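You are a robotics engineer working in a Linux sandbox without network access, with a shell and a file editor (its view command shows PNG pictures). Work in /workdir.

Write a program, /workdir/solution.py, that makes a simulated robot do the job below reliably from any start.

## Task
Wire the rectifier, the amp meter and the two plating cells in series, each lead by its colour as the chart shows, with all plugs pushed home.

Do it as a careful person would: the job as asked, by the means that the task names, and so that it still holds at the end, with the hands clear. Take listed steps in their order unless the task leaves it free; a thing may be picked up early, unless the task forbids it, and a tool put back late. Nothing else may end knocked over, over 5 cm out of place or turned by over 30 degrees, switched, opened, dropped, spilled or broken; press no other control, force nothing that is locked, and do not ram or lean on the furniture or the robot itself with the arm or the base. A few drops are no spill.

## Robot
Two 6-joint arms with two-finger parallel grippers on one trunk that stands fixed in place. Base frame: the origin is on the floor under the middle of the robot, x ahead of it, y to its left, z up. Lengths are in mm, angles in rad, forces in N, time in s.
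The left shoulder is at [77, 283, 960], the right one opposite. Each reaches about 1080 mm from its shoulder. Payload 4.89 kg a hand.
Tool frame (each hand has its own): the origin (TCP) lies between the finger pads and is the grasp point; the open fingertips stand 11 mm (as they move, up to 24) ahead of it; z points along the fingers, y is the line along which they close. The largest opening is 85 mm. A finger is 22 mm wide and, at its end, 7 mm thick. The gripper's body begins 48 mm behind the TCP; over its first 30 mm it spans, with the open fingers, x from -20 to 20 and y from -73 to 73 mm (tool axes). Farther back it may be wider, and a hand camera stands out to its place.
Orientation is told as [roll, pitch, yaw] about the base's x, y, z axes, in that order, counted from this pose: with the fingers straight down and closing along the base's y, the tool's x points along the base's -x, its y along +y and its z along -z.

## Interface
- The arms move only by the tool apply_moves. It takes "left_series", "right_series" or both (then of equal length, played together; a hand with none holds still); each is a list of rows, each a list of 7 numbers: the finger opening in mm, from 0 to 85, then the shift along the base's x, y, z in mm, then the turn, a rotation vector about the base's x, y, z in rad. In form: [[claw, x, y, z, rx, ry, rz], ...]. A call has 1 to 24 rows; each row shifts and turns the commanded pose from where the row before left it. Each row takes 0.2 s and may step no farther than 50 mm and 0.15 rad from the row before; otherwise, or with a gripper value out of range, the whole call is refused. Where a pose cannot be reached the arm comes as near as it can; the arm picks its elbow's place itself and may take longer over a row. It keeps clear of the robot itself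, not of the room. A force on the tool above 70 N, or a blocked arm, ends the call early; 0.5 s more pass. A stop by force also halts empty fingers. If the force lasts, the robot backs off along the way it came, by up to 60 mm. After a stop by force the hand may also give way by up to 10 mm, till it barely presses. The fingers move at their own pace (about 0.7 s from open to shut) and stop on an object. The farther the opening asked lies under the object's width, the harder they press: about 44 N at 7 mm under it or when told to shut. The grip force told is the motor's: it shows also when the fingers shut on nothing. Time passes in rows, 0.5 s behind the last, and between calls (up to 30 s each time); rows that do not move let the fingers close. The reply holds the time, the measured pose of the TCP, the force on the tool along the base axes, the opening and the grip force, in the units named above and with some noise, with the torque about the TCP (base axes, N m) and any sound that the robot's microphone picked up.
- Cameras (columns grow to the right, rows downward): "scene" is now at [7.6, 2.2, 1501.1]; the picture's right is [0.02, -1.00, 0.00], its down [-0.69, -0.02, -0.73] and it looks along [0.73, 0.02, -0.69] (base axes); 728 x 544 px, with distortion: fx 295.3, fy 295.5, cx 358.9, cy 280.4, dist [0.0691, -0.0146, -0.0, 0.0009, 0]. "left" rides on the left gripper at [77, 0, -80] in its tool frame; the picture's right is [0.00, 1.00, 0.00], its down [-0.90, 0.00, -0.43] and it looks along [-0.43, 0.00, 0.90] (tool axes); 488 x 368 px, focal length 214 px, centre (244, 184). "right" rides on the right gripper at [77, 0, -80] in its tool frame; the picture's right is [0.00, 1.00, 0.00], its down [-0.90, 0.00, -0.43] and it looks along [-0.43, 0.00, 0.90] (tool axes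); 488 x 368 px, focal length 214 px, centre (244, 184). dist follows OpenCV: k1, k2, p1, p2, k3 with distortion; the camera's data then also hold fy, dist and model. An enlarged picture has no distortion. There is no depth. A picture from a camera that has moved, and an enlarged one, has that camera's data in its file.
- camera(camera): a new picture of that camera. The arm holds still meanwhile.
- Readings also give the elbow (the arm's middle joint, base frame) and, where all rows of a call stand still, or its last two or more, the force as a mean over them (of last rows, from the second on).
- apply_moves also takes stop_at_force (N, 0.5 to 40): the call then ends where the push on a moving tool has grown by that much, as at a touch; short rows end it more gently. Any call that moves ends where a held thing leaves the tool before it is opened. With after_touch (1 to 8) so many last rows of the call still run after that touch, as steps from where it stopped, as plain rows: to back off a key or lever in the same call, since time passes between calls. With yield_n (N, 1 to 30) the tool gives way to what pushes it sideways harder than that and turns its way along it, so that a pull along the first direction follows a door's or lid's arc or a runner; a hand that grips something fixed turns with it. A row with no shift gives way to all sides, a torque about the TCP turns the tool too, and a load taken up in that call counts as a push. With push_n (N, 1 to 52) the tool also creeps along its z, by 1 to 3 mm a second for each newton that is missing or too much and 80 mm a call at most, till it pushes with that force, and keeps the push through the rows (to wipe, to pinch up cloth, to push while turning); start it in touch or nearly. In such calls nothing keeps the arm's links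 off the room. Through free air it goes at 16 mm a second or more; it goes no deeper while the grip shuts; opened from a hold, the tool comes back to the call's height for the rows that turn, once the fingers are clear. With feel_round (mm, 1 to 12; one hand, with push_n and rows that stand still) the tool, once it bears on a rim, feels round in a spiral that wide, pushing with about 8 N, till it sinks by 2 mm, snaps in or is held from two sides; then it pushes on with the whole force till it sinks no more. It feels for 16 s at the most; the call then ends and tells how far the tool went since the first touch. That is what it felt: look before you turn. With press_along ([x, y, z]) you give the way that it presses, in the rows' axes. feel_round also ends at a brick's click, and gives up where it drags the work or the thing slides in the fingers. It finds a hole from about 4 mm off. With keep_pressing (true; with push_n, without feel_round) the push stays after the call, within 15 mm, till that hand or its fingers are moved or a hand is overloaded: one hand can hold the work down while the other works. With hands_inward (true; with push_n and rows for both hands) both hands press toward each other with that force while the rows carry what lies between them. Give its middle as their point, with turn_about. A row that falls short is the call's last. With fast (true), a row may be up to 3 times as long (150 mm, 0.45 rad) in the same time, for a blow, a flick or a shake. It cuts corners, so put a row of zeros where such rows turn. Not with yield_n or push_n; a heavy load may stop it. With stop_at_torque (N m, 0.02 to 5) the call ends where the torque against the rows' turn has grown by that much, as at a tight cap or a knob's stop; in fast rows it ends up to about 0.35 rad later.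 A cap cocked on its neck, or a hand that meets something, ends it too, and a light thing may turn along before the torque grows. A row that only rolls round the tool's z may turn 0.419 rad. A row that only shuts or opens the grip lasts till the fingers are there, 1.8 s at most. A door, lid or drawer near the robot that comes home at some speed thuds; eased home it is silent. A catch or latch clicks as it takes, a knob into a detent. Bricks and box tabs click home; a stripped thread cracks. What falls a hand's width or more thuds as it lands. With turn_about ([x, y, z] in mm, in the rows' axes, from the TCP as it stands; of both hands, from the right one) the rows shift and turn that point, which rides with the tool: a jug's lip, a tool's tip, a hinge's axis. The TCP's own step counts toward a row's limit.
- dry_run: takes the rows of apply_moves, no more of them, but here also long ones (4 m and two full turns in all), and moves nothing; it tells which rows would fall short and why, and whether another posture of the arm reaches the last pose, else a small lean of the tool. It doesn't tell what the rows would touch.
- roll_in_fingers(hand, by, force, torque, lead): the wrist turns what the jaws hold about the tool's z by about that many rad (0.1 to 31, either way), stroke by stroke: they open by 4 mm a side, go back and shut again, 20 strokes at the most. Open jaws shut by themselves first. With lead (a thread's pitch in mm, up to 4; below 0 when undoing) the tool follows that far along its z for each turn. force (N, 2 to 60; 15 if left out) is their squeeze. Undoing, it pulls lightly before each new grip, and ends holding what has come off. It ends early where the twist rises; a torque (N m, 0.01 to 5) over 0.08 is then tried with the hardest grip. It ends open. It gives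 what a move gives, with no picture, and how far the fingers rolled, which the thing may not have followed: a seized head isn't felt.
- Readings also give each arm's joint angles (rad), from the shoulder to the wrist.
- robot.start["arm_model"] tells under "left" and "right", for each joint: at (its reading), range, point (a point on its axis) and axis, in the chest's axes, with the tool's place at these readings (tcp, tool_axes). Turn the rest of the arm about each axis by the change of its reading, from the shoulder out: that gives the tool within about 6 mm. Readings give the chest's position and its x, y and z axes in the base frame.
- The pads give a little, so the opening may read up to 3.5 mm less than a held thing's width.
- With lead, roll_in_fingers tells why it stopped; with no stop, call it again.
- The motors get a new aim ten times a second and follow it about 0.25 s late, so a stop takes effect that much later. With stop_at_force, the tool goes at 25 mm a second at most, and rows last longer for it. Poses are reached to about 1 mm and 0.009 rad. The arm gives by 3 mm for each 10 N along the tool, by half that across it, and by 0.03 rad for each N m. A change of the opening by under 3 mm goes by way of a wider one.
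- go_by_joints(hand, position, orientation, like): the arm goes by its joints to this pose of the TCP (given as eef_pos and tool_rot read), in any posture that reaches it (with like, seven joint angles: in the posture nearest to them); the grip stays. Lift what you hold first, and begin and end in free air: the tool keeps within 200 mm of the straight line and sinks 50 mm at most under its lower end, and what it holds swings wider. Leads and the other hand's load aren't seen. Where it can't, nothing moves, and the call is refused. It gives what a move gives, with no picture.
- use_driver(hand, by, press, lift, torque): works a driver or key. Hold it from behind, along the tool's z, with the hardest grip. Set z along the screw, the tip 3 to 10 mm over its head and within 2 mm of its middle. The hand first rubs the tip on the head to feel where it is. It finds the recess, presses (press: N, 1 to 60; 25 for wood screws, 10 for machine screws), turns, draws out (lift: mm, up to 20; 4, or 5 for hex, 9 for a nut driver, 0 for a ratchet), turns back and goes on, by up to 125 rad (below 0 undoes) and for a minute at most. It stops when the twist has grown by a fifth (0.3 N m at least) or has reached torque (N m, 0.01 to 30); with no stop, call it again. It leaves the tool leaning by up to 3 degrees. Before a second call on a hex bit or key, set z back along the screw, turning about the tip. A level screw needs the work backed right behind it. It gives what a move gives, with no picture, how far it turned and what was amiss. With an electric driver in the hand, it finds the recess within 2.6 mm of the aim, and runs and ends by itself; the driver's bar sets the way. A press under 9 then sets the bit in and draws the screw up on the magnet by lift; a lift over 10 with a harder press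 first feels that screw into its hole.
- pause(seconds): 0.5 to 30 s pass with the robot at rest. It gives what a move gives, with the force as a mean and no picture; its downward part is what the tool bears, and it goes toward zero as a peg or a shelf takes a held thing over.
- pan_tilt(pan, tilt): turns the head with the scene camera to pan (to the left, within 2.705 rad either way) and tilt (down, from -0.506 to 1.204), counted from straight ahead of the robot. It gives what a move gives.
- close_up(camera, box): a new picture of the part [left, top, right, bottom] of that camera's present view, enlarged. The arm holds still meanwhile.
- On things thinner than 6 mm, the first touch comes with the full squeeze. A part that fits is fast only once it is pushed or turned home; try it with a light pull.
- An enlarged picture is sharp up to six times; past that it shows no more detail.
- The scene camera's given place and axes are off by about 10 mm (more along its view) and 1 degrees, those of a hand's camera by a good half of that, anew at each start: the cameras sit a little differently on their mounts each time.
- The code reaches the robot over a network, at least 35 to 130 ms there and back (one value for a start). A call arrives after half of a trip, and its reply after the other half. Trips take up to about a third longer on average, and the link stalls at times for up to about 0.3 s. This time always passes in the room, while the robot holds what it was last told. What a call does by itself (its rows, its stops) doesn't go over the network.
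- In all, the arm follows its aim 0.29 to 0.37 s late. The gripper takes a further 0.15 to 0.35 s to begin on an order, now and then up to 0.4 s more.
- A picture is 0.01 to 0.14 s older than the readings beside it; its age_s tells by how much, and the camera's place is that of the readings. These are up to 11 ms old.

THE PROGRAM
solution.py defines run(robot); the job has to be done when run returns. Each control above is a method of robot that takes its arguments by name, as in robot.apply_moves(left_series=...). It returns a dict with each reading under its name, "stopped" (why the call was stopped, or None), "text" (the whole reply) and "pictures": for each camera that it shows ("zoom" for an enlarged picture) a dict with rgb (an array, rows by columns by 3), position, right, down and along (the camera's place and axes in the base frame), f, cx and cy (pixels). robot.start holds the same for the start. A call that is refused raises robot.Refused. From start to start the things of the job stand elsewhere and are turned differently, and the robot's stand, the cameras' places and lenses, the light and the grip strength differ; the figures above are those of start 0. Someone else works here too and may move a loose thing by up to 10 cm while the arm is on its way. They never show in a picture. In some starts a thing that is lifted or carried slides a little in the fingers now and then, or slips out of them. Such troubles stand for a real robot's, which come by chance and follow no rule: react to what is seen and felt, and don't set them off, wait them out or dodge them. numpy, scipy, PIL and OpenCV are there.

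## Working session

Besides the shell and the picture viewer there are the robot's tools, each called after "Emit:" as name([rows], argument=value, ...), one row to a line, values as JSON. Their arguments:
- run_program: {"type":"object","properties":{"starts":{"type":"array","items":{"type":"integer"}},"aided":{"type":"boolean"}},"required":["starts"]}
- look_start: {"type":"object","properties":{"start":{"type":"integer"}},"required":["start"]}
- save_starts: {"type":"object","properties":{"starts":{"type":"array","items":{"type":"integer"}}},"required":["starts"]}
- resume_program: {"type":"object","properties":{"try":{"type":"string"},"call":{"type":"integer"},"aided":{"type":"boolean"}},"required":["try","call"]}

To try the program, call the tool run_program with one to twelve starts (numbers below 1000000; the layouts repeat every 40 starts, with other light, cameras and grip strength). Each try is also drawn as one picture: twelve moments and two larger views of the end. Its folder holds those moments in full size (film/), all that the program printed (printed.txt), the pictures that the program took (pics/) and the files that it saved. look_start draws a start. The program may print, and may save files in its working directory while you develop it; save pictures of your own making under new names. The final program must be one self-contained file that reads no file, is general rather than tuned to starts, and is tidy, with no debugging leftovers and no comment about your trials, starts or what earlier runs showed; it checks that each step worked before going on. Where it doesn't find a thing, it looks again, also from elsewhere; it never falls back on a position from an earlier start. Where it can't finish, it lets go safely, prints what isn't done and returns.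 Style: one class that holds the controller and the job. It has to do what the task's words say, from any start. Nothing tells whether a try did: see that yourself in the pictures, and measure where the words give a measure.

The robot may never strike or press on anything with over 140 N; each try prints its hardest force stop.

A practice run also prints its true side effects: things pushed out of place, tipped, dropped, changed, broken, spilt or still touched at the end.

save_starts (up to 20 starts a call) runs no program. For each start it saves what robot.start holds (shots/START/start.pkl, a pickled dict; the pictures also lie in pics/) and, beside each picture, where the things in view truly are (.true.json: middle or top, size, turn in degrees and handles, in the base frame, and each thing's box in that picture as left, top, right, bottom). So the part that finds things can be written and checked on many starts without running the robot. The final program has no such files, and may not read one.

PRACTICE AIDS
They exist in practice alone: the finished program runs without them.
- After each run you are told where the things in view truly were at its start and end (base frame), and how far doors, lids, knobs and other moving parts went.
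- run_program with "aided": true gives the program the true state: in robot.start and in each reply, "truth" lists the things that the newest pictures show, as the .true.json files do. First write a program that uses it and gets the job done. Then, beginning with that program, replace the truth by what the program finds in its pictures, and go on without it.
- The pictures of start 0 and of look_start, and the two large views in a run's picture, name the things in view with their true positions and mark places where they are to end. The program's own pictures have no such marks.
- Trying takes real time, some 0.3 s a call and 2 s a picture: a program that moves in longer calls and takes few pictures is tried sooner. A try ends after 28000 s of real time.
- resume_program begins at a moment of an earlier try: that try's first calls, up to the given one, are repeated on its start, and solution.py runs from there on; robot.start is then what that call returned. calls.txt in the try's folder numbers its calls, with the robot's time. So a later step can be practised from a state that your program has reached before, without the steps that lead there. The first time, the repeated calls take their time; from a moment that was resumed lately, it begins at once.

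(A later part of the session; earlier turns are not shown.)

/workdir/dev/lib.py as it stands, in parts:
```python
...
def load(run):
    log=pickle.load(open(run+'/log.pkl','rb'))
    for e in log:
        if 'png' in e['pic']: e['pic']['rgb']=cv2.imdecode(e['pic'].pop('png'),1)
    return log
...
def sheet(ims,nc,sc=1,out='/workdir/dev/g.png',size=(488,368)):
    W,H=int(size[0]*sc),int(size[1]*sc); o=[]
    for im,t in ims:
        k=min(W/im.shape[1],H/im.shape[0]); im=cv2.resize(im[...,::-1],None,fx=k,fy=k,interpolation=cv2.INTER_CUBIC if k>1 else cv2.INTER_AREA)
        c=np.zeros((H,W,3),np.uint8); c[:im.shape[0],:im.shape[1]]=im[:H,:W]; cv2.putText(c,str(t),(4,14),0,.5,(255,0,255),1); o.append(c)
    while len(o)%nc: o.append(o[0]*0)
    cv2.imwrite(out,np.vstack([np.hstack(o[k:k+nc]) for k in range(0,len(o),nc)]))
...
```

View /workdir/runs/013_start12/film.png

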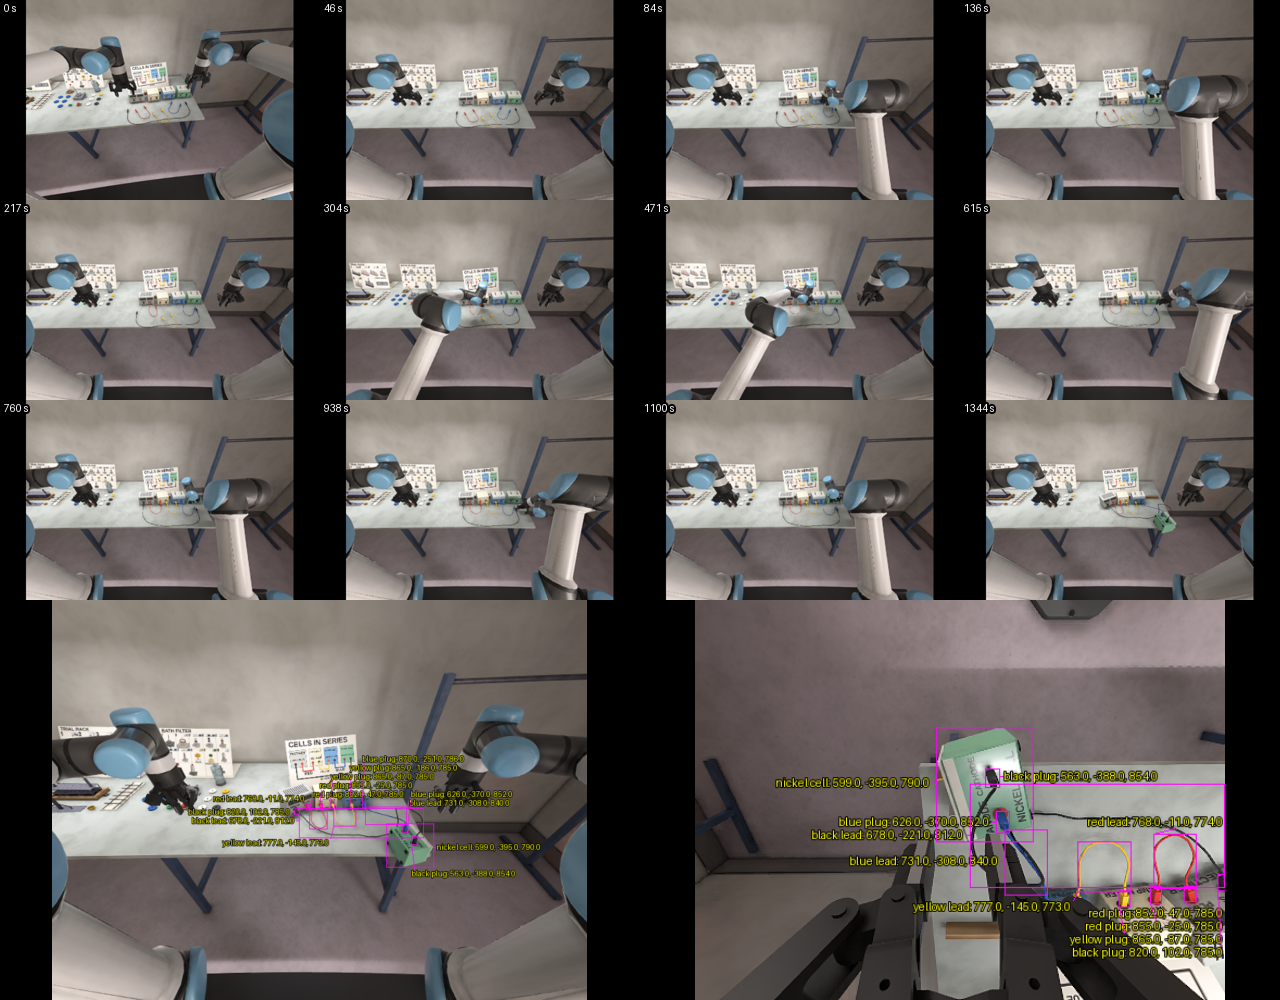

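```bash
cd /workdir; grep -v "^    d" runs/013_start12/trace.txt | cut -c1-210 | sed 's/np.float64//g; s/array//g' | tail -32; cd dev; python - <<'EOF'
from lib import *
log=load('../runs/013_start12'); n=len(log)
idx=[20,21,22,33,34,66,67,71]+[i for i in range(n) if log[i]['n']>730][:16]
sheet([(log[k]['pic']['rgb'],f"{k} {log[k]['tag']} {log[k]['n']}") for k in idx],6,.66)
EOF
```

```text
survey pic 155 [('blu', 0.86), ('bla', 0.77)] seated 6
serve ('nickel cell', 1) blue call 707 pic 156 (([ 823., -392.,  747.]), ([-27.,   0.,  11.]), {'opening': 28.0, 'fit': True, 'room': (-0.3872512875489065), 'cost': (7.123507725293
  STOP call 715 ['play', 'grip', 'pick', 'serve', 'serve'] stopped in row 1 (right hand): the held thing left the tool; the commanded pose is now the
PRINT blue lead at the nickel cell: the fingers did not close on the blue plug alone
survey pic 160 [('blu', 0.87), ('bla', 0.86)] seated 6
serve ('nickel cell', -1) black call 725 pic 161 (([ 785., -404.,  749.]), ([ -9.,   0., -43.]), {'opening': 28.0, 'fit': True, 'room': (0.7586340378846863), 'cost': 0.0})
  held black gap 12.7 at [ 0.48  0.24 27.01] ang [-2.2  1.  -7.7] q 0.82
  call 756 heard: snap
  seated black gap -0.1
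survey pic 167 [('blu', 0.87)] seated 7
serve ('nickel cell', 1) blue call 774 pic 168 (([ 824., -403.,  747.]), ([-35.,   0.,  -3.]), {'opening': 28.0, 'fit': True, 'room': (6.66800021305651), 'cost': 0.0})
  held blue gap 12.1 at [-2.44  1.14 23.71] ang [ 0.9  1.4 -3.4] q 0.74
  call 807 heard: snap
  seated blue gap 0.0
  seated black gap 0.1
  seated black gap -1.1
  seated red gap -0.0
  REACH 836 ['move', 'travel', 'inspect'] row 1 (row 1: joint 3 at its end (1 is at the shoulder); short by 4.0 mm and 0.017 rad)
  seated red gap 0.1
  seated yellow gap -0.3
  seated yellow gap -0.6
  seated blue gap -0.2
PRINT the nickel cell's sockets were not seen
  seated black gap 0.4
  seated red gap -0.0
  REACH 870 ['move', 'travel', 'inspect'] row 1 (row 1: joint 3 at its end (1 is at the shoulder); short by 5.0 mm and 0.017 rad)
  seated red gap 0.2
  seated yellow gap -0.4
  seated yellow gap -0.6
  seated blue gap -0.2
PRINT the nickel cell's sockets were not seen
PRINT All plugs are home.
```

View /workdir/dev/g.png

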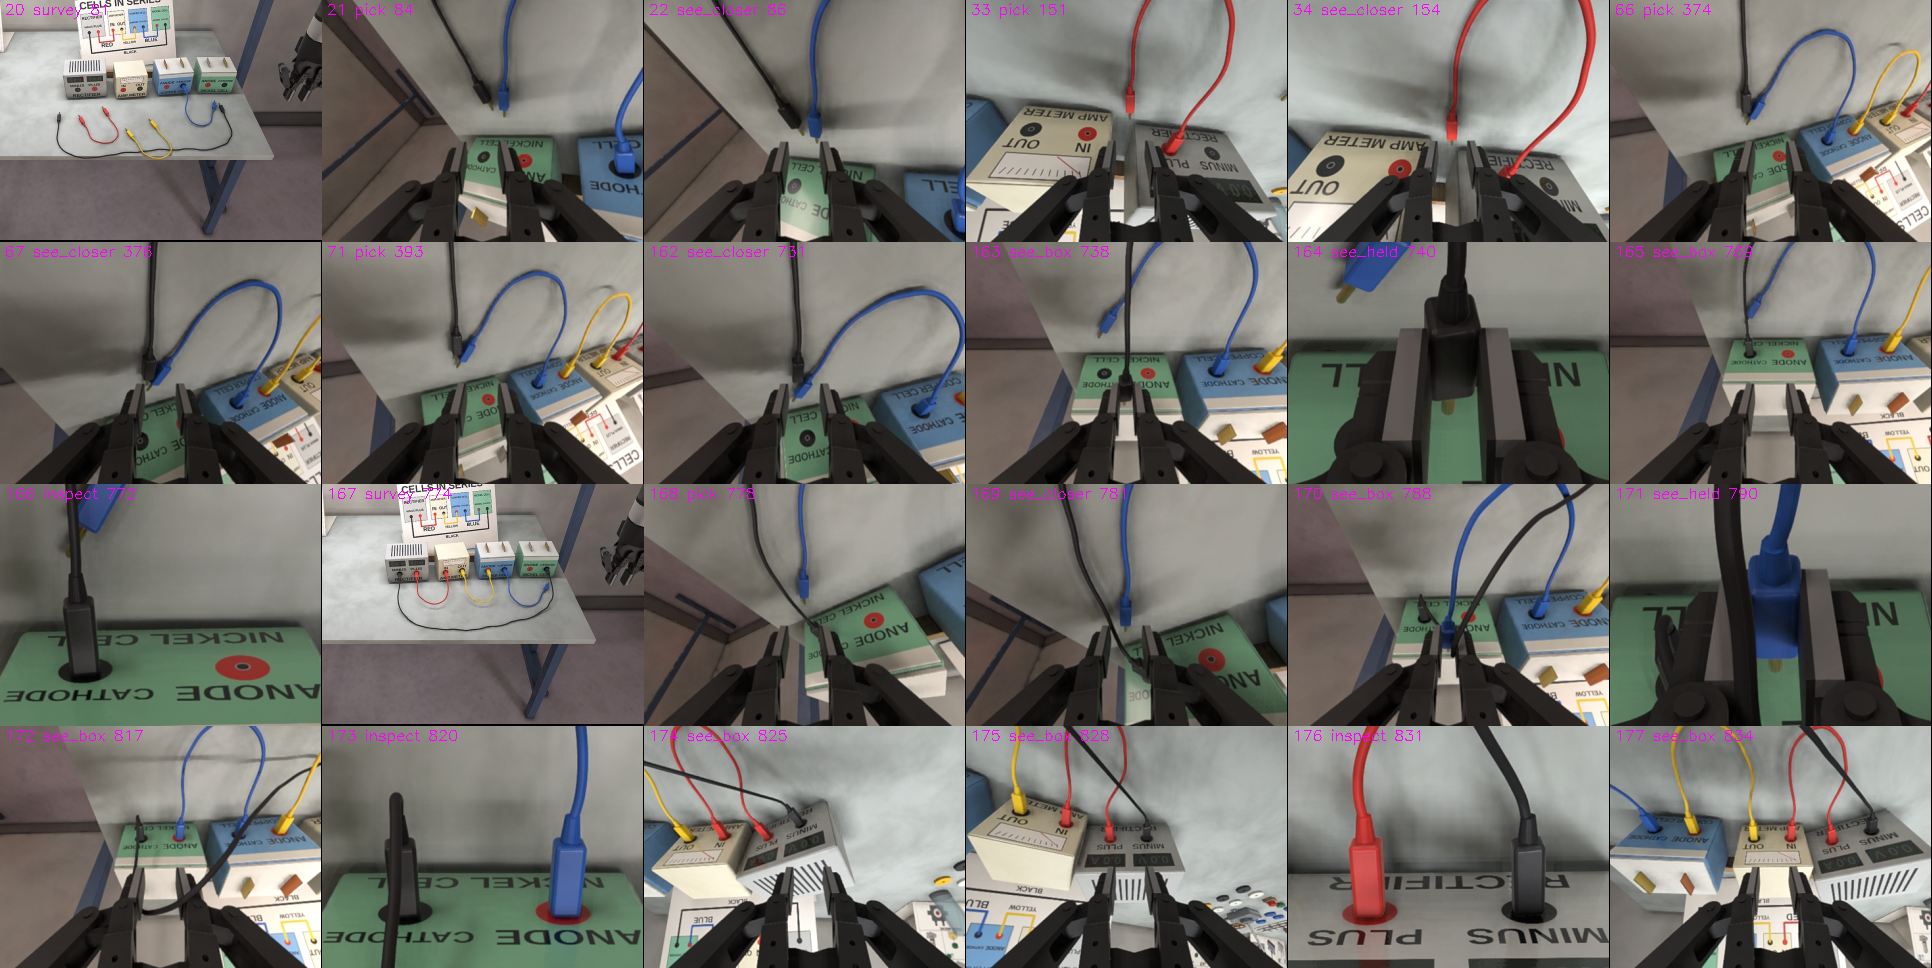

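```bash
cd /workdir; ls dev runs; wc -l dev/core.py
```

```text
dev:
ba0.py
base.py
chk.py
core.py
e_held.py
e_plugs.py
e_seat.py
e_tune.py
e_tune2.py
ed.py
g.png
grid.py
lib.py
log_tail.py
m0.png
m1.png
m2.png
mk.sh
mont.py
plug0.py
plugs_part.py
show.py
t_collect.py
t_seat.py
x.py

runs:
002_start1
003_start0
004_start8
005_start0
006_start0
007_start0
008_start1
008_start10
008_start13
008_start17
008_start3
008_start6
009_start0
009_start1
010_start1
010_start10
010_start3
010_start6
011_start1
012_start0
012_start1
012_start2
012_start4
012_start5
012_start6
013_start10
013_start11
013_start12
013_start3
013_start7
013_start8
013_start9
1141 dev/core.py
```

```bash
cd /workdir; sed -n 1,520p dev/core.py
```

```text
"""Wire the rectifier, the amp meter and the two plating cells in series.

Lengths are in mm, angles in rad, forces in N.  A "view" is a picture with its
camera's data; a plug's pose is the middle of its body and its axes (the columns
are: along the pin, to the left, up).
"""
import cv2
import numpy as np
from scipy.optimize import least_squares
from scipy.spatial.transform import Rotation

UP = np.array([0.0, 0.0, 1.0])
LEFT, RIGHT = 1, -1

# The chart: the two sockets, as (box, side of its face), that each lead joins.
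CHART = {
    "red": (("rectifier", RIGHT), ("amp meter", LEFT)),         # PLUS - IN
    "yellow": (("amp meter", RIGHT), ("copper cell", LEFT)),    # OUT - ANODE
    "blue": (("copper cell", RIGHT), ("nickel cell", LEFT)),    # CATHODE - ANODE
    "black": (("rectifier", LEFT), ("nickel cell", RIGHT)),     # MINUS - CATHODE
}
# Each box: width, height, side of its red socket, tint of its face (log R/G, log B/G).
BOXES = {
    "rectifier": (160, 118, RIGHT, (-0.01, -0.01)),
    "amp meter": (120, 108, LEFT, (0.04, -0.15)),
    "copper cell": (135, 123, LEFT, (-0.31, 0.21)),
    "nickel cell": (135, 123, LEFT, (-0.33, -0.17)),
}
BOX_DEPTH = 100
BENCH_HEIGHT = 740.0            # nominal; measured before any grasp
SOCKET_HEIGHT = 45.5            # over the bench
SOCKET_OFFSET = 32.0            # from the middle of the face
SOCKET_RADIUS = 11.0

PLUG_HALF = 6.0                 # half the width of the square body
PLUG_FRONT = 14.0               # from the middle of the body to its ends
PLUG_TIP = 31.0                 # from the middle of the body to the tip of the pin
PLUG_SEAT = 15.3                # from the middle of the body to the face, when it is home
PLUG_DIAGONAL = 16.9
EDGE_BIAS = 0.35                # pixels by which a plug's edges seem to lie too far in

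GRASP_TILT = 0.35               # the hand leans back from the boxes by this much
GRASP_REACH = np.array([-0.5, 0.0, 23.5])   # where a held plug sits, in the tool's axes
GRASP_OPENING = 28.0
TOOL_DOWN = np.diag([-1.0, 1.0, -1.0])
PARK = {"left": (540, 430, 1050), "right": (540, -430, 1050)}
CLEAR_HEIGHT = 175.0            # of the TCP over the bench, to pass over the boxes

CARRY_GUARD = 6.0               # a box begins to slide at a little more than this
HOME_PUSH = 15.0
HARDEST_PUSH = 34.0
SEATED_GAP = 2.0                # the most that a plug may seem to stand out when it is home


# ---------------------------------------------------------------- geometry

def ahead(yaw):
    return np.array([np.cos(yaw), np.sin(yaw), 0.0])


def beside(yaw):
    return np.array([-np.sin(yaw), np.cos(yaw), 0.0])


def wrap(angle):
    return (angle + np.pi) % (2 * np.pi) - np.pi


def beyond_play(vector, play):
    """What is left of a vector when its length is lessened by `play`."""
    return vector * max(1 - play / max(np.linalg.norm(vector), 1e-9), 0)


def turned(vector):
    return Rotation.from_rotvec(vector).as_matrix()


def tool_axes(yaw, tilt, roll=0.0):
    """Axes of a hand that faces `yaw`, its fingers leaning ahead by `tilt`."""
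    return Rotation.from_euler("xyz", [roll, -tilt, yaw]).as_matrix() @ TOOL_DOWN


def tool_angles(axes):
    roll, pitch, yaw = Rotation.from_matrix(axes @ TOOL_DOWN).as_euler("xyz")
    return np.array([yaw, -pitch, roll])


def socket_place(face, side):
    return face["middle"] + side * SOCKET_OFFSET * beside(face["yaw"])


# ---------------------------------------------------------------- pictures

def make_view(picture, mount):
    """The picture with its camera's pose corrected by `mount` (shift and turn)."""
    axes = np.array([picture["right"], picture["down"], picture["along"]], float)
    return {"picture": picture, "eye": picture["position"] + mount[:3] @ axes,
            "axes": turned(mount[3:]).T @ axes, "f": picture["f"],
            "centre": np.array([picture["cx"], picture["cy"]]), "layers": {}}


def project(view, points):
    local = (points - view["eye"]) @ view["axes"].T
    return local[..., :2] / np.maximum(local[..., 2:], 1.0) * view["f"] + view["centre"]


def pixel_size(view, point):
    return float((point - view["eye"]) @ view["axes"][2]) / view["f"]


def layer(view, name):
    """A picture that is high where the named colour is; made of logs, so that
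    its steps depend neither on the exposure nor on the colour cast."""
    layers = view["layers"]
    if not layers:
        rgb = cv2.GaussianBlur(view["picture"]["rgb"].astype(np.float32), (0, 0), 0.6)
        red, green, blue = cv2.split(np.log(rgb + 10))
        top = np.maximum(np.maximum(red, green), blue)
        chroma = top - np.minimum(np.minimum(red, green), blue)
        layers.update(red=np.maximum(red - green, 0), yellow=np.maximum(green - blue, 0),
                      blue=np.maximum(blue - green, 0) * 1.4,
                      black=-top - np.maximum(chroma - 0.25, 0),
                      brass=(red + green) / 2 - blue, socket=-green,
                      warm=red - green, cool=blue - green)
    return layers[name]


def sample(view, name, points):
    """The layer's values at these points in space; NaN outside the picture."""
    pixels = (project(view, points) - 0.5).astype(np.float32).reshape(-1, 2)
    count = len(pixels)
    grid = np.resize(pixels, (count // 1024 + 1, 1024, 2))
    values = cv2.remap(layer(view, name), grid, None, cv2.INTER_LINEAR,
                       borderMode=cv2.BORDER_CONSTANT, borderValue=float("nan"))
    return values.ravel()[:count].reshape(points.shape[:-1])


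def contrast(view, name, points, normals, gap):
    """From -1 to 1: how clearly the layer falls outward across these edge points."""
    fall = sample(view, name, points - gap * normals) - sample(view, name, points + gap * normals)
    return np.tanh(np.nan_to_num(fall) / 0.3)


def edge_offsets(view, name, points, normals, reach):
    """How far along its normal the steepest fall lies from each point, and its weight."""
    size = pixel_size(view, points.mean(0))
    offsets = np.linspace(-reach, reach, 2 * int(np.clip(2 * reach / size, 4, 30)) + 1)
    line = points[:, None] + offsets[:, None] * normals[:, None]
    gap = max(0.8 * size, 0.2) * normals[:, None]
    fall = np.nan_to_num(sample(view, name, line - gap) - sample(view, name, line + gap))
    rows = np.arange(len(points))
    best = (fall * (1 - 0.4 * (offsets / reach) ** 2)).argmax(1)
    inner = np.clip(best, 1, len(offsets) - 2)
    before, at, after = (fall[rows, inner + k] for k in (-1, 0, 1))
    fine = np.clip((before - after) / np.minimum(2 * (before - 2 * at + after), -1e-6), -1, 1)
    weights = np.clip(at / 0.25, 0, 1) * (best == inner)
    return offsets[inner] + fine * (offsets[1] - offsets[0]), weights


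def robust_step(jacobian, offsets, weights, noise, prior, spread):
    """The change that best explains the offsets, ignoring those that do not agree."""
    step = np.zeros(jacobian.shape[1])
    for scale in (8, 4, 2, 1.5, 1.5):
        trust = weights / (1 + ((offsets - jacobian @ step) / (scale * noise)) ** 2) / noise ** 2
        step = np.linalg.solve(jacobian.T * trust @ jacobian + np.diag(1 / spread ** 2),
                               jacobian.T @ (trust * offsets) + prior / spread ** 2)
    return step


def level_grid(low, high, z, step):
    xs, ys = np.arange(low[0], high[0], step), np.arange(low[1], high[1], step)
    return np.stack(np.broadcast_arrays(xs[:, None], ys[None, :], z), -1).astype(np.float32)


def peaks(score, size, least, count):
    """Indices of the highest local maxima of a map, the highest first."""
    score = score.astype(np.float32)
    tops = np.argwhere((score >= cv2.dilate(score, np.ones((size, size)))) & (score > least))
    found = []
    for top in sorted(tops, key=lambda index: -score[tuple(index)]):
        if all(np.abs(top - other).max() > size // 2 for other in found):
            found.append(top)
        if len(found) == count:
            break
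    return [tuple(top) for top in found]


# ---------------------------------------------------------------- sockets

def spokes(yaw, count, start=0.0, end=2 * np.pi):
    """Directions in a face that looks against `yaw`."""
    angles = start + (end - start) * (np.arange(count) + 0.5) / count
    return np.cos(angles)[:, None] * beside(yaw) + np.sin(angles)[:, None] * UP


def fit_disc(view, centre, yaw):
    """Refine a socket's disc.  Gives its middle, kept at its height, and the share of its
    upper rim that fits (a plug hides the lower one)."""
    normals = spokes(yaw, 48)
    jacobian = np.column_stack([normals @ beside(yaw), normals[:, 2], np.ones(len(normals))])
    noise = max(0.25 * pixel_size(view, centre), 0.12)
    middle, radius = centre.astype(float), SOCKET_RADIUS
    for reach in (3.5, 2.0, 1.2):
        offsets, weights = edge_offsets(view, "socket", middle + radius * normals, normals, reach)
        step = robust_step(jacobian, offsets, weights, noise,
                           np.array([0, 0, SOCKET_RADIUS - radius]), np.array([5, 5, 0.1]))
        middle = middle + step[0] * beside(yaw) + step[1] * UP
        radius += step[2]
    fits = weights * (np.abs(offsets - jacobian @ step) < 2 * noise + 0.15)
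    quality = float(0.8 * fits[:24].mean() + 0.2 * fits[24:].mean())
    ray = middle - view["eye"]
    return view["eye"] + ray * (centre[2] - view["eye"][2]) / ray[2], quality


def find_faces(view, low, high, z, slack):
    """Box faces in an area: a red and a black disc side by side at height z."""
    grid = level_grid(low, high, z, 2.5)
    score = np.zeros(grid.shape[:2], np.float32)
    for normal in spokes(0.0, 16).astype(np.float32):
        score += contrast(view, "socket", grid + SOCKET_RADIUS * normal, normal, 2.8) / 16
    discs = []
    for index in peaks(score, 7, 0.42, 40):
        middle, quality = fit_disc(view, grid[index], 0.0)
        if quality > 0.3:
            discs.append(middle)
    faces = []
    for left in discs:
        for right in discs:
            span = left - right
            if span[1] > 40 and abs(np.linalg.norm(span) - 2 * SOCKET_OFFSET) < slack + 4:
                faces.append(fit_face(view, left, right))
    return [face for face in faces
            if face["quality"] > 0.6 and face["red_side"] and face["misfit"] < slack]


def fit_face(view, left, right):
    for _ in range(2):
        yaw = np.arctan2(right[0] - left[0], left[1] - right[1])
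        (left, left_fit), (right, right_fit) = (fit_disc(view, p, yaw) for p in (left, right))
    yaw = np.arctan2(right[0] - left[0], left[1] - right[1])
    middle = (left + right) / 2
    plain = middle + np.linspace(-15, 15, 7)[:, None] * beside(yaw)
    tint = np.array([np.median(sample(view, name, plain)) for name in ("warm", "cool")])
    rim = 8.7 * spokes(yaw, 9, 0.3, np.pi - 0.3)
    redness = [np.median(sample(view, "warm", disc + rim)) for disc in (left, right)]
    red_side = int(np.sign(redness[0] - redness[1])) if abs(redness[0] - redness[1]) > 0.25 else 0
    return {"middle": middle, "yaw": yaw, "quality": min(left_fit, right_fit), "tint": tint,
            "red_side": red_side, "pixels": project(view, np.array([left, right])),
            "misfit": abs(np.linalg.norm(left - right) - 2 * SOCKET_OFFSET)}


def name_faces(faces, known):
    """Tell the boxes apart by their sockets and tints, and by where they last stood."""
    costs = []
    for number, face in enumerate(faces):
        for name, (_, _, red_side, tint) in BOXES.items():
            cost = np.linalg.norm(face["tint"] - tint)
            if face["red_side"] != red_side or not cost < 0.36:
                continue
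            if name in known:
                moved = np.linalg.norm(face["middle"] - known[name]["middle"])
                if moved > 135:
                    continue
                cost += moved / 300
            costs.append((cost - face["quality"] / 2, name, number))
    named, taken = {}, set()
    for _, name, number in sorted(costs):
        if name not in named and number not in taken:
            named[name] = faces[number]
            taken.add(number)
    return named


def fit_mount(sightings, faces):
    """A camera's error on its mount, from sockets seen in several pictures.

    Gives the mount, the faces as they fit best, and the misfit of each sighting.
    """
    names = sorted({name for _, name, _ in sightings})
    spread = np.array([6, 6, 6, 0.012, 0.012, 0.012])

    def unpack(x):
        return {name: {"middle": np.array([x[7 + 3 * k], x[8 + 3 * k], x[6]]), "yaw": x[9 + 3 * k]}
                for k, name in enumerate(names)}

    def misfit(x):
        placed = unpack(x)
        return np.array([project(make_view(picture, x[:6]),
                                 np.array([socket_place(placed[name], side) for side in (LEFT, RIGHT)]))
                         - pixels for picture, name, pixels in sightings]).reshape(-1, 4)

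    start = np.concatenate([np.zeros(6), [faces[names[0]]["middle"][2]]]
                           + [[*faces[name]["middle"][:2], faces[name]["yaw"]] for name in names])
    fit = least_squares(lambda x: np.append(misfit(x), 0.2 * x[:6] / spread), start,
                        loss="soft_l1", f_scale=0.3, x_scale="jac")
    return fit.x[:6], unpack(fit.x), np.abs(misfit(fit.x)).max(1)


# ---------------------------------------------------------------- plugs

def turned_part(*rings):
    """Corner points of a round part, from (place along the plug, radius) pairs."""
    return np.vstack([x * ahead(0) + radius * spokes(0.0, 16) for x, radius in rings])


def rounded_body(radius):
    signs = np.array([[x, y, z] for x in (-1, 0, 1) for y in (-1, 0, 1) for z in (-1, 0, 1)
                      if x or y or z], float)
    ball = radius * signs / np.linalg.norm(signs, axis=1, keepdims=True)
    corners = signs[np.all(signs != 0, 1)] * (np.array([PLUG_FRONT, PLUG_HALF, PLUG_HALF]) - radius)
    return np.vstack([corner + ball[np.all(ball * corner >= 0, 1)] for corner in corners])


PLUG_PARTS = {
    "body": rounded_body(1.45),
    "sleeve": turned_part((-PLUG_FRONT, 4.3), (-24.6, 2.8)),
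    "cable": turned_part((-23.0, 2.2), (-34.0, 2.2)),
    "pin": turned_part((PLUG_FRONT, 2.0), (28.2, 2.0), (29.6, 1.4), (30.2, 0.3)),
}


def plug_axes(yaw, pitch=0.0, roll=0.0):
    return Rotation.from_euler("xyz", [roll, -pitch, yaw]).as_matrix()


def plug_angles(axes):
    """Yaw, pitch (pin up) and roll; the square body repeats every quarter turn."""
    roll, pitch, yaw = Rotation.from_matrix(axes).as_euler("xyz")
    return yaw, -pitch, wrap(4 * roll) / 4


def resting_height(roll):
    return (PLUG_HALF - 1) * (abs(np.cos(roll)) + abs(np.sin(roll))) + 1


def outline(view, centre, axes, spacing):
    """Points on a plug's silhouette, their outward normals, and whether each is on the pin."""
    rims = {}
    for part, corners in PLUG_PARTS.items():
        points = centre + corners @ axes.T
        pixels = project(view, points).astype(np.float32)
        order = cv2.convexHull(pixels, returnPoints=False).ravel()
        rims[part] = points[order], pixels[order]
    size = pixel_size(view, centre)
    found = []
    for part in ("body", "sleeve", "pin"):
        points, pixels = rims[part]
        spans = np.roll(points, -1, 0) - points
        ends = np.cumsum(np.linalg.norm(np.roll(pixels, -1, 0) - pixels, axis=1)) * size
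        starts = np.append(0, ends[:-1])
        marks = np.arange(spacing / 2, ends[-1], spacing)
        edge = np.searchsorted(ends, marks)
        along = points[edge] + spans[edge] * ((marks - starts[edge]) / (ends - starts)[edge])[:, None]
        normals = np.cross(spans[edge], along - view["eye"])
        normals /= np.linalg.norm(normals, axis=1, keepdims=True)
        normals *= np.sign(np.sum(normals * (along - points.mean(0)), 1))[:, None]
        outside = project(view, along + 0.7 * normals)
        free = np.all([beyond(rims[other][1], outside) for other in rims if other != part], 0)
        found.append((along[free], normals[free], np.full(free.sum(), part == "pin")))
    return tuple(np.concatenate(column) for column in zip(*found))


def beyond(hull, pixels):
    """Which of the pixels lie outside a convex outline (as cv2.convexHull orders it)."""
    spans = np.roll(hull, -1, 0) - hull
    to = pixels[..., None, :] - hull
    return (spans[:, 0] * to[..., 1] - spans[:, 1] * to[..., 0]).min(-1) < 0


def plug_score(view, colour, points, normals, on_pin, gap):
    """From 0 to 1: how well an outline (or each of a stack of them) lies on a plug."""
    score = 0.8 * contrast(view, colour, points[..., ~on_pin, :], normals[~on_pin], gap).mean(-1)
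    if on_pin.any():
        score += 0.2 * contrast(view, "brass", points[..., on_pin, :], normals[on_pin], gap).mean(-1)
    return score


def fit_plug(views, colour, centre, axes, expect, reaches, keep=None):
    """Refine a plug's pose on its outline in the views.

    `expect(centre, axes)` gives six directions of change (shift and turn, as columns),
    how far along each the likely pose lies, and how firmly.  `keep` picks outline points.
    Gives the pose and, from 0 to 1, how well each point of the outline fits.
    """
    for reach in reaches:
        rows = []
        for view in views:
            size = pixel_size(view, centre)
            points, normals, on_pin = outline(view, centre, axes, max(size, 0.4))
            used = np.ones(len(points), bool) if keep is None else keep(points, normals, on_pin)
            for name, part in ((colour, used & ~on_pin), ("brass", used & on_pin)):
                if part.any():
                    at, out = points[part], normals[part]
                    offsets, weights = edge_offsets(view, name, at, out, max(reach, 2 * size))
                    rows.append((np.hstack([out, np.cross(at - centre, out)]), offsets + EDGE_BIAS * size,
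                                 weights, np.full(len(at), 0.25 * size + 0.1)))
        if not rows:
            return centre, axes, np.zeros(1)
        jacobian, offsets, weights, noise = (np.concatenate(part) for part in zip(*rows))
        ways, prior, spread = expect(centre, axes)
        step = ways @ robust_step(jacobian @ ways, offsets, weights / 5, noise, prior, spread)
        centre, axes = centre + step[:3], turned(step[3:]) @ axes
    return centre, axes, weights * (np.abs(offsets - jacobian @ step) < 2 * noise + 0.1)


def both_ways(axes):
    return np.kron(np.eye(2), axes)


def lying_on(bench, give):
    """What to expect of a plug on the bench; `give` lets it ride up on a cable."""
    def expect(centre, axes):
        yaw, pitch, roll = plug_angles(axes)
        prior = [0, 0, bench + resting_height(roll) - centre[2], 0, pitch, 0]
        return (both_ways(plug_axes(yaw)), np.array(prior),
                np.array([10, 10, give, 0.15, give / 20, 0.5]))
    return expect


def find_plugs(view, colour, low, high, bench, covers, count):
    """Plugs of one colour lying in an area, the clearest first; `covers` are outlines to skip."""
    grid = level_grid(low, high, bench + PLUG_HALF, 1.5)
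    flat = sample(view, colour, grid)
    if np.isnan(flat).all():
        return []
    flat = np.fmax(flat, np.nanmedian(flat))
    core = cv2.erode(flat, cv2.getStructuringElement(cv2.MORPH_ELLIPSE, (5, 5)))
    ground = cv2.morphologyEx(flat, cv2.MORPH_OPEN, np.ones((19, 19)))
    lump = cv2.GaussianBlur(np.maximum(core - ground, 0), (0, 0), 2.5)
    spots = [grid[index].astype(float) for index in peaks(lump, 17, 0.12, 60)]
    spots = [spot for spot in spots if all(beyond(cover, project(view, spot)) for cover in covers)]
    plugs = []
    for spot in spots[:count]:
        plug = settle_plug(view, colour, spot, bench)
        if plug["score"] > 0.45:
            plugs.append(plug)
    plugs.sort(key=lambda plug: -plug["score"])
    return [plug for k, plug in enumerate(plugs)
            if all(np.linalg.norm(plug["centre"] - other["centre"]) > 11 for other in plugs[:k])]


def settle_plug(view, colour, spot, bench):
    """The plug pose that best explains a lump of its colour."""
    shifts = level_grid((-8, -8), (8.1, 8.1), 0, 2.0).reshape(-1, 3)
    guesses = []
    for yaw in np.arange(-np.pi, np.pi, np.pi / 15):
        points, normals, on_pin = outline(view, spot, plug_axes(yaw), 2.2)
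        scores = plug_score(view, colour, points + shifts[:, None], normals, on_pin, 2.2)
        guesses.append((scores.max(), yaw, spot + shifts[scores.argmax()]))
    best = max(guesses, key=lambda guess: guess[0])
    rival = max((guess for guess in guesses if abs(wrap(guess[1] - best[1])) > 1.2),
                key=lambda guess: guess[0])
    plugs = []
    for (_, yaw, start), roll in ((best, 0.0), (best, np.pi / 4), (rival, 0.0)):
        centre, axes, _ = fit_plug([view], colour, start, plug_axes(yaw, 0, roll),
                                   lying_on(bench, 0.3), (3.5, 2.5, 1.5))
        gap = max(1.2 * pixel_size(view, centre), 1.0)
        sleeve, pin = (sample(view, colour, centre + np.linspace(*span, 5)[:, None] * axes[:, 0]).mean()
                       for span in ((-18, -24), (23, 29)))
        score = (0.8 * plug_score(view, colour, *outline(view, centre, axes, 1.0), gap)
                 + 0.2 * np.tanh(np.nan_to_num(sleeve - pin) / 0.3))
        plugs.append({"colour": colour, "centre": centre, "axes": axes, "score": float(score)})
    return max(plugs, key=lambda plug: plug["score"])


def fit_held(view, colour, tool, opening):
    """The pose of the plug between the fingers of a hand at `tool`, and how well it fits."""
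    place, hand = tool
    fingers = [cv2.convexHull(project(view, place + np.array(
        [[x, side * y, z] for x in (-11, 11) for y in (opening / 2, 20) for z in (-14, 24)])
        @ hand.T).astype(np.float32))[:, 0] for side in (LEFT, RIGHT)]

    def clear_of_fingers(points, normals, _):
        outside = project(view, points + 0.6 * normals)
        return beyond(fingers[0], outside) & beyond(fingers[1], outside)

    level = hand @ tool_axes(0, GRASP_TILT).T
    usual = place + hand @ GRASP_REACH

    def between_pads(centre, axes):
        ways = np.column_stack([axes[:, 0], hand[:, 1], np.cross(axes[:, 0], hand[:, 1])])
        prior = np.append((usual - centre) @ ways, np.cross(axes[:, 0], level[:, 0]) @ ways)
        return both_ways(ways), prior, np.array([4, 1.0, 3, 0.1, 0.15, 0.03])

    def likelihood(fit):
        centre, axes, fits = fit
        strangeness = np.linalg.norm(centre - usual) / 8 + np.linalg.norm(axes[:, 0] - level[:, 0]) / 0.35
        return fits.sum() * fits.mean() * (1 - 0.08 * strangeness)

    shifts = np.array([[x, 0, z] for x in np.arange(-10, 10.1, 1) for z in np.arange(-7, 7.1, 1)])
    near = np.linalg.norm(shifts, axis=1) < 2.5
    shifts = shifts @ level.T
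    roll = np.pi / 4 - np.arccos(np.clip(opening / PLUG_DIAGONAL, 0, 1))
    guesses = []
    for pitch in np.arange(-6, 7) * 0.07:
        for turn in (roll, -roll) if opening > 2 * PLUG_HALF + 0.6 else (0.0,):
            axes = level @ plug_axes(0, pitch, turn)
            points, normals, on_pin = outline(view, usual, axes, 0.8)
            used = clear_of_fingers(points, normals, on_pin)
            scores = plug_score(view, colour, points[used] + shifts[:, None], normals[used], on_pin[used], 0.8)
            guesses.append((usual + shifts[scores.argmax()], axes))
            if abs(pitch) < 0.15:
                guesses.append((usual + shifts[near][scores[near].argmax()], axes))
    return max((fit_plug([view], colour, centre, axes, between_pads, (2.0, 1.2, 0.7, 0.5), clear_of_fingers)
                for centre, axes in guesses), key=likelihood)


def seated_gap(view, colour, socket, yaw):
    """How far the plug of this colour stands out of a socket; None if there is none.

    It is told from the plug's rear half, which shows against the plain bench.
    """
    along = ahead(yaw)
    home = socket - PLUG_SEAT * along
    gaps = np.arange(-3.0, PLUG_TIP - PLUG_FRONT, 0.5)
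    guesses = []
    for roll in np.arange(-1, 3) * np.pi / 8:
        for swing in (-0.06, 0, 0.06):
            axes = plug_axes(yaw + swing, 0, roll)
            centre = socket - PLUG_SEAT * axes[:, 0]
```

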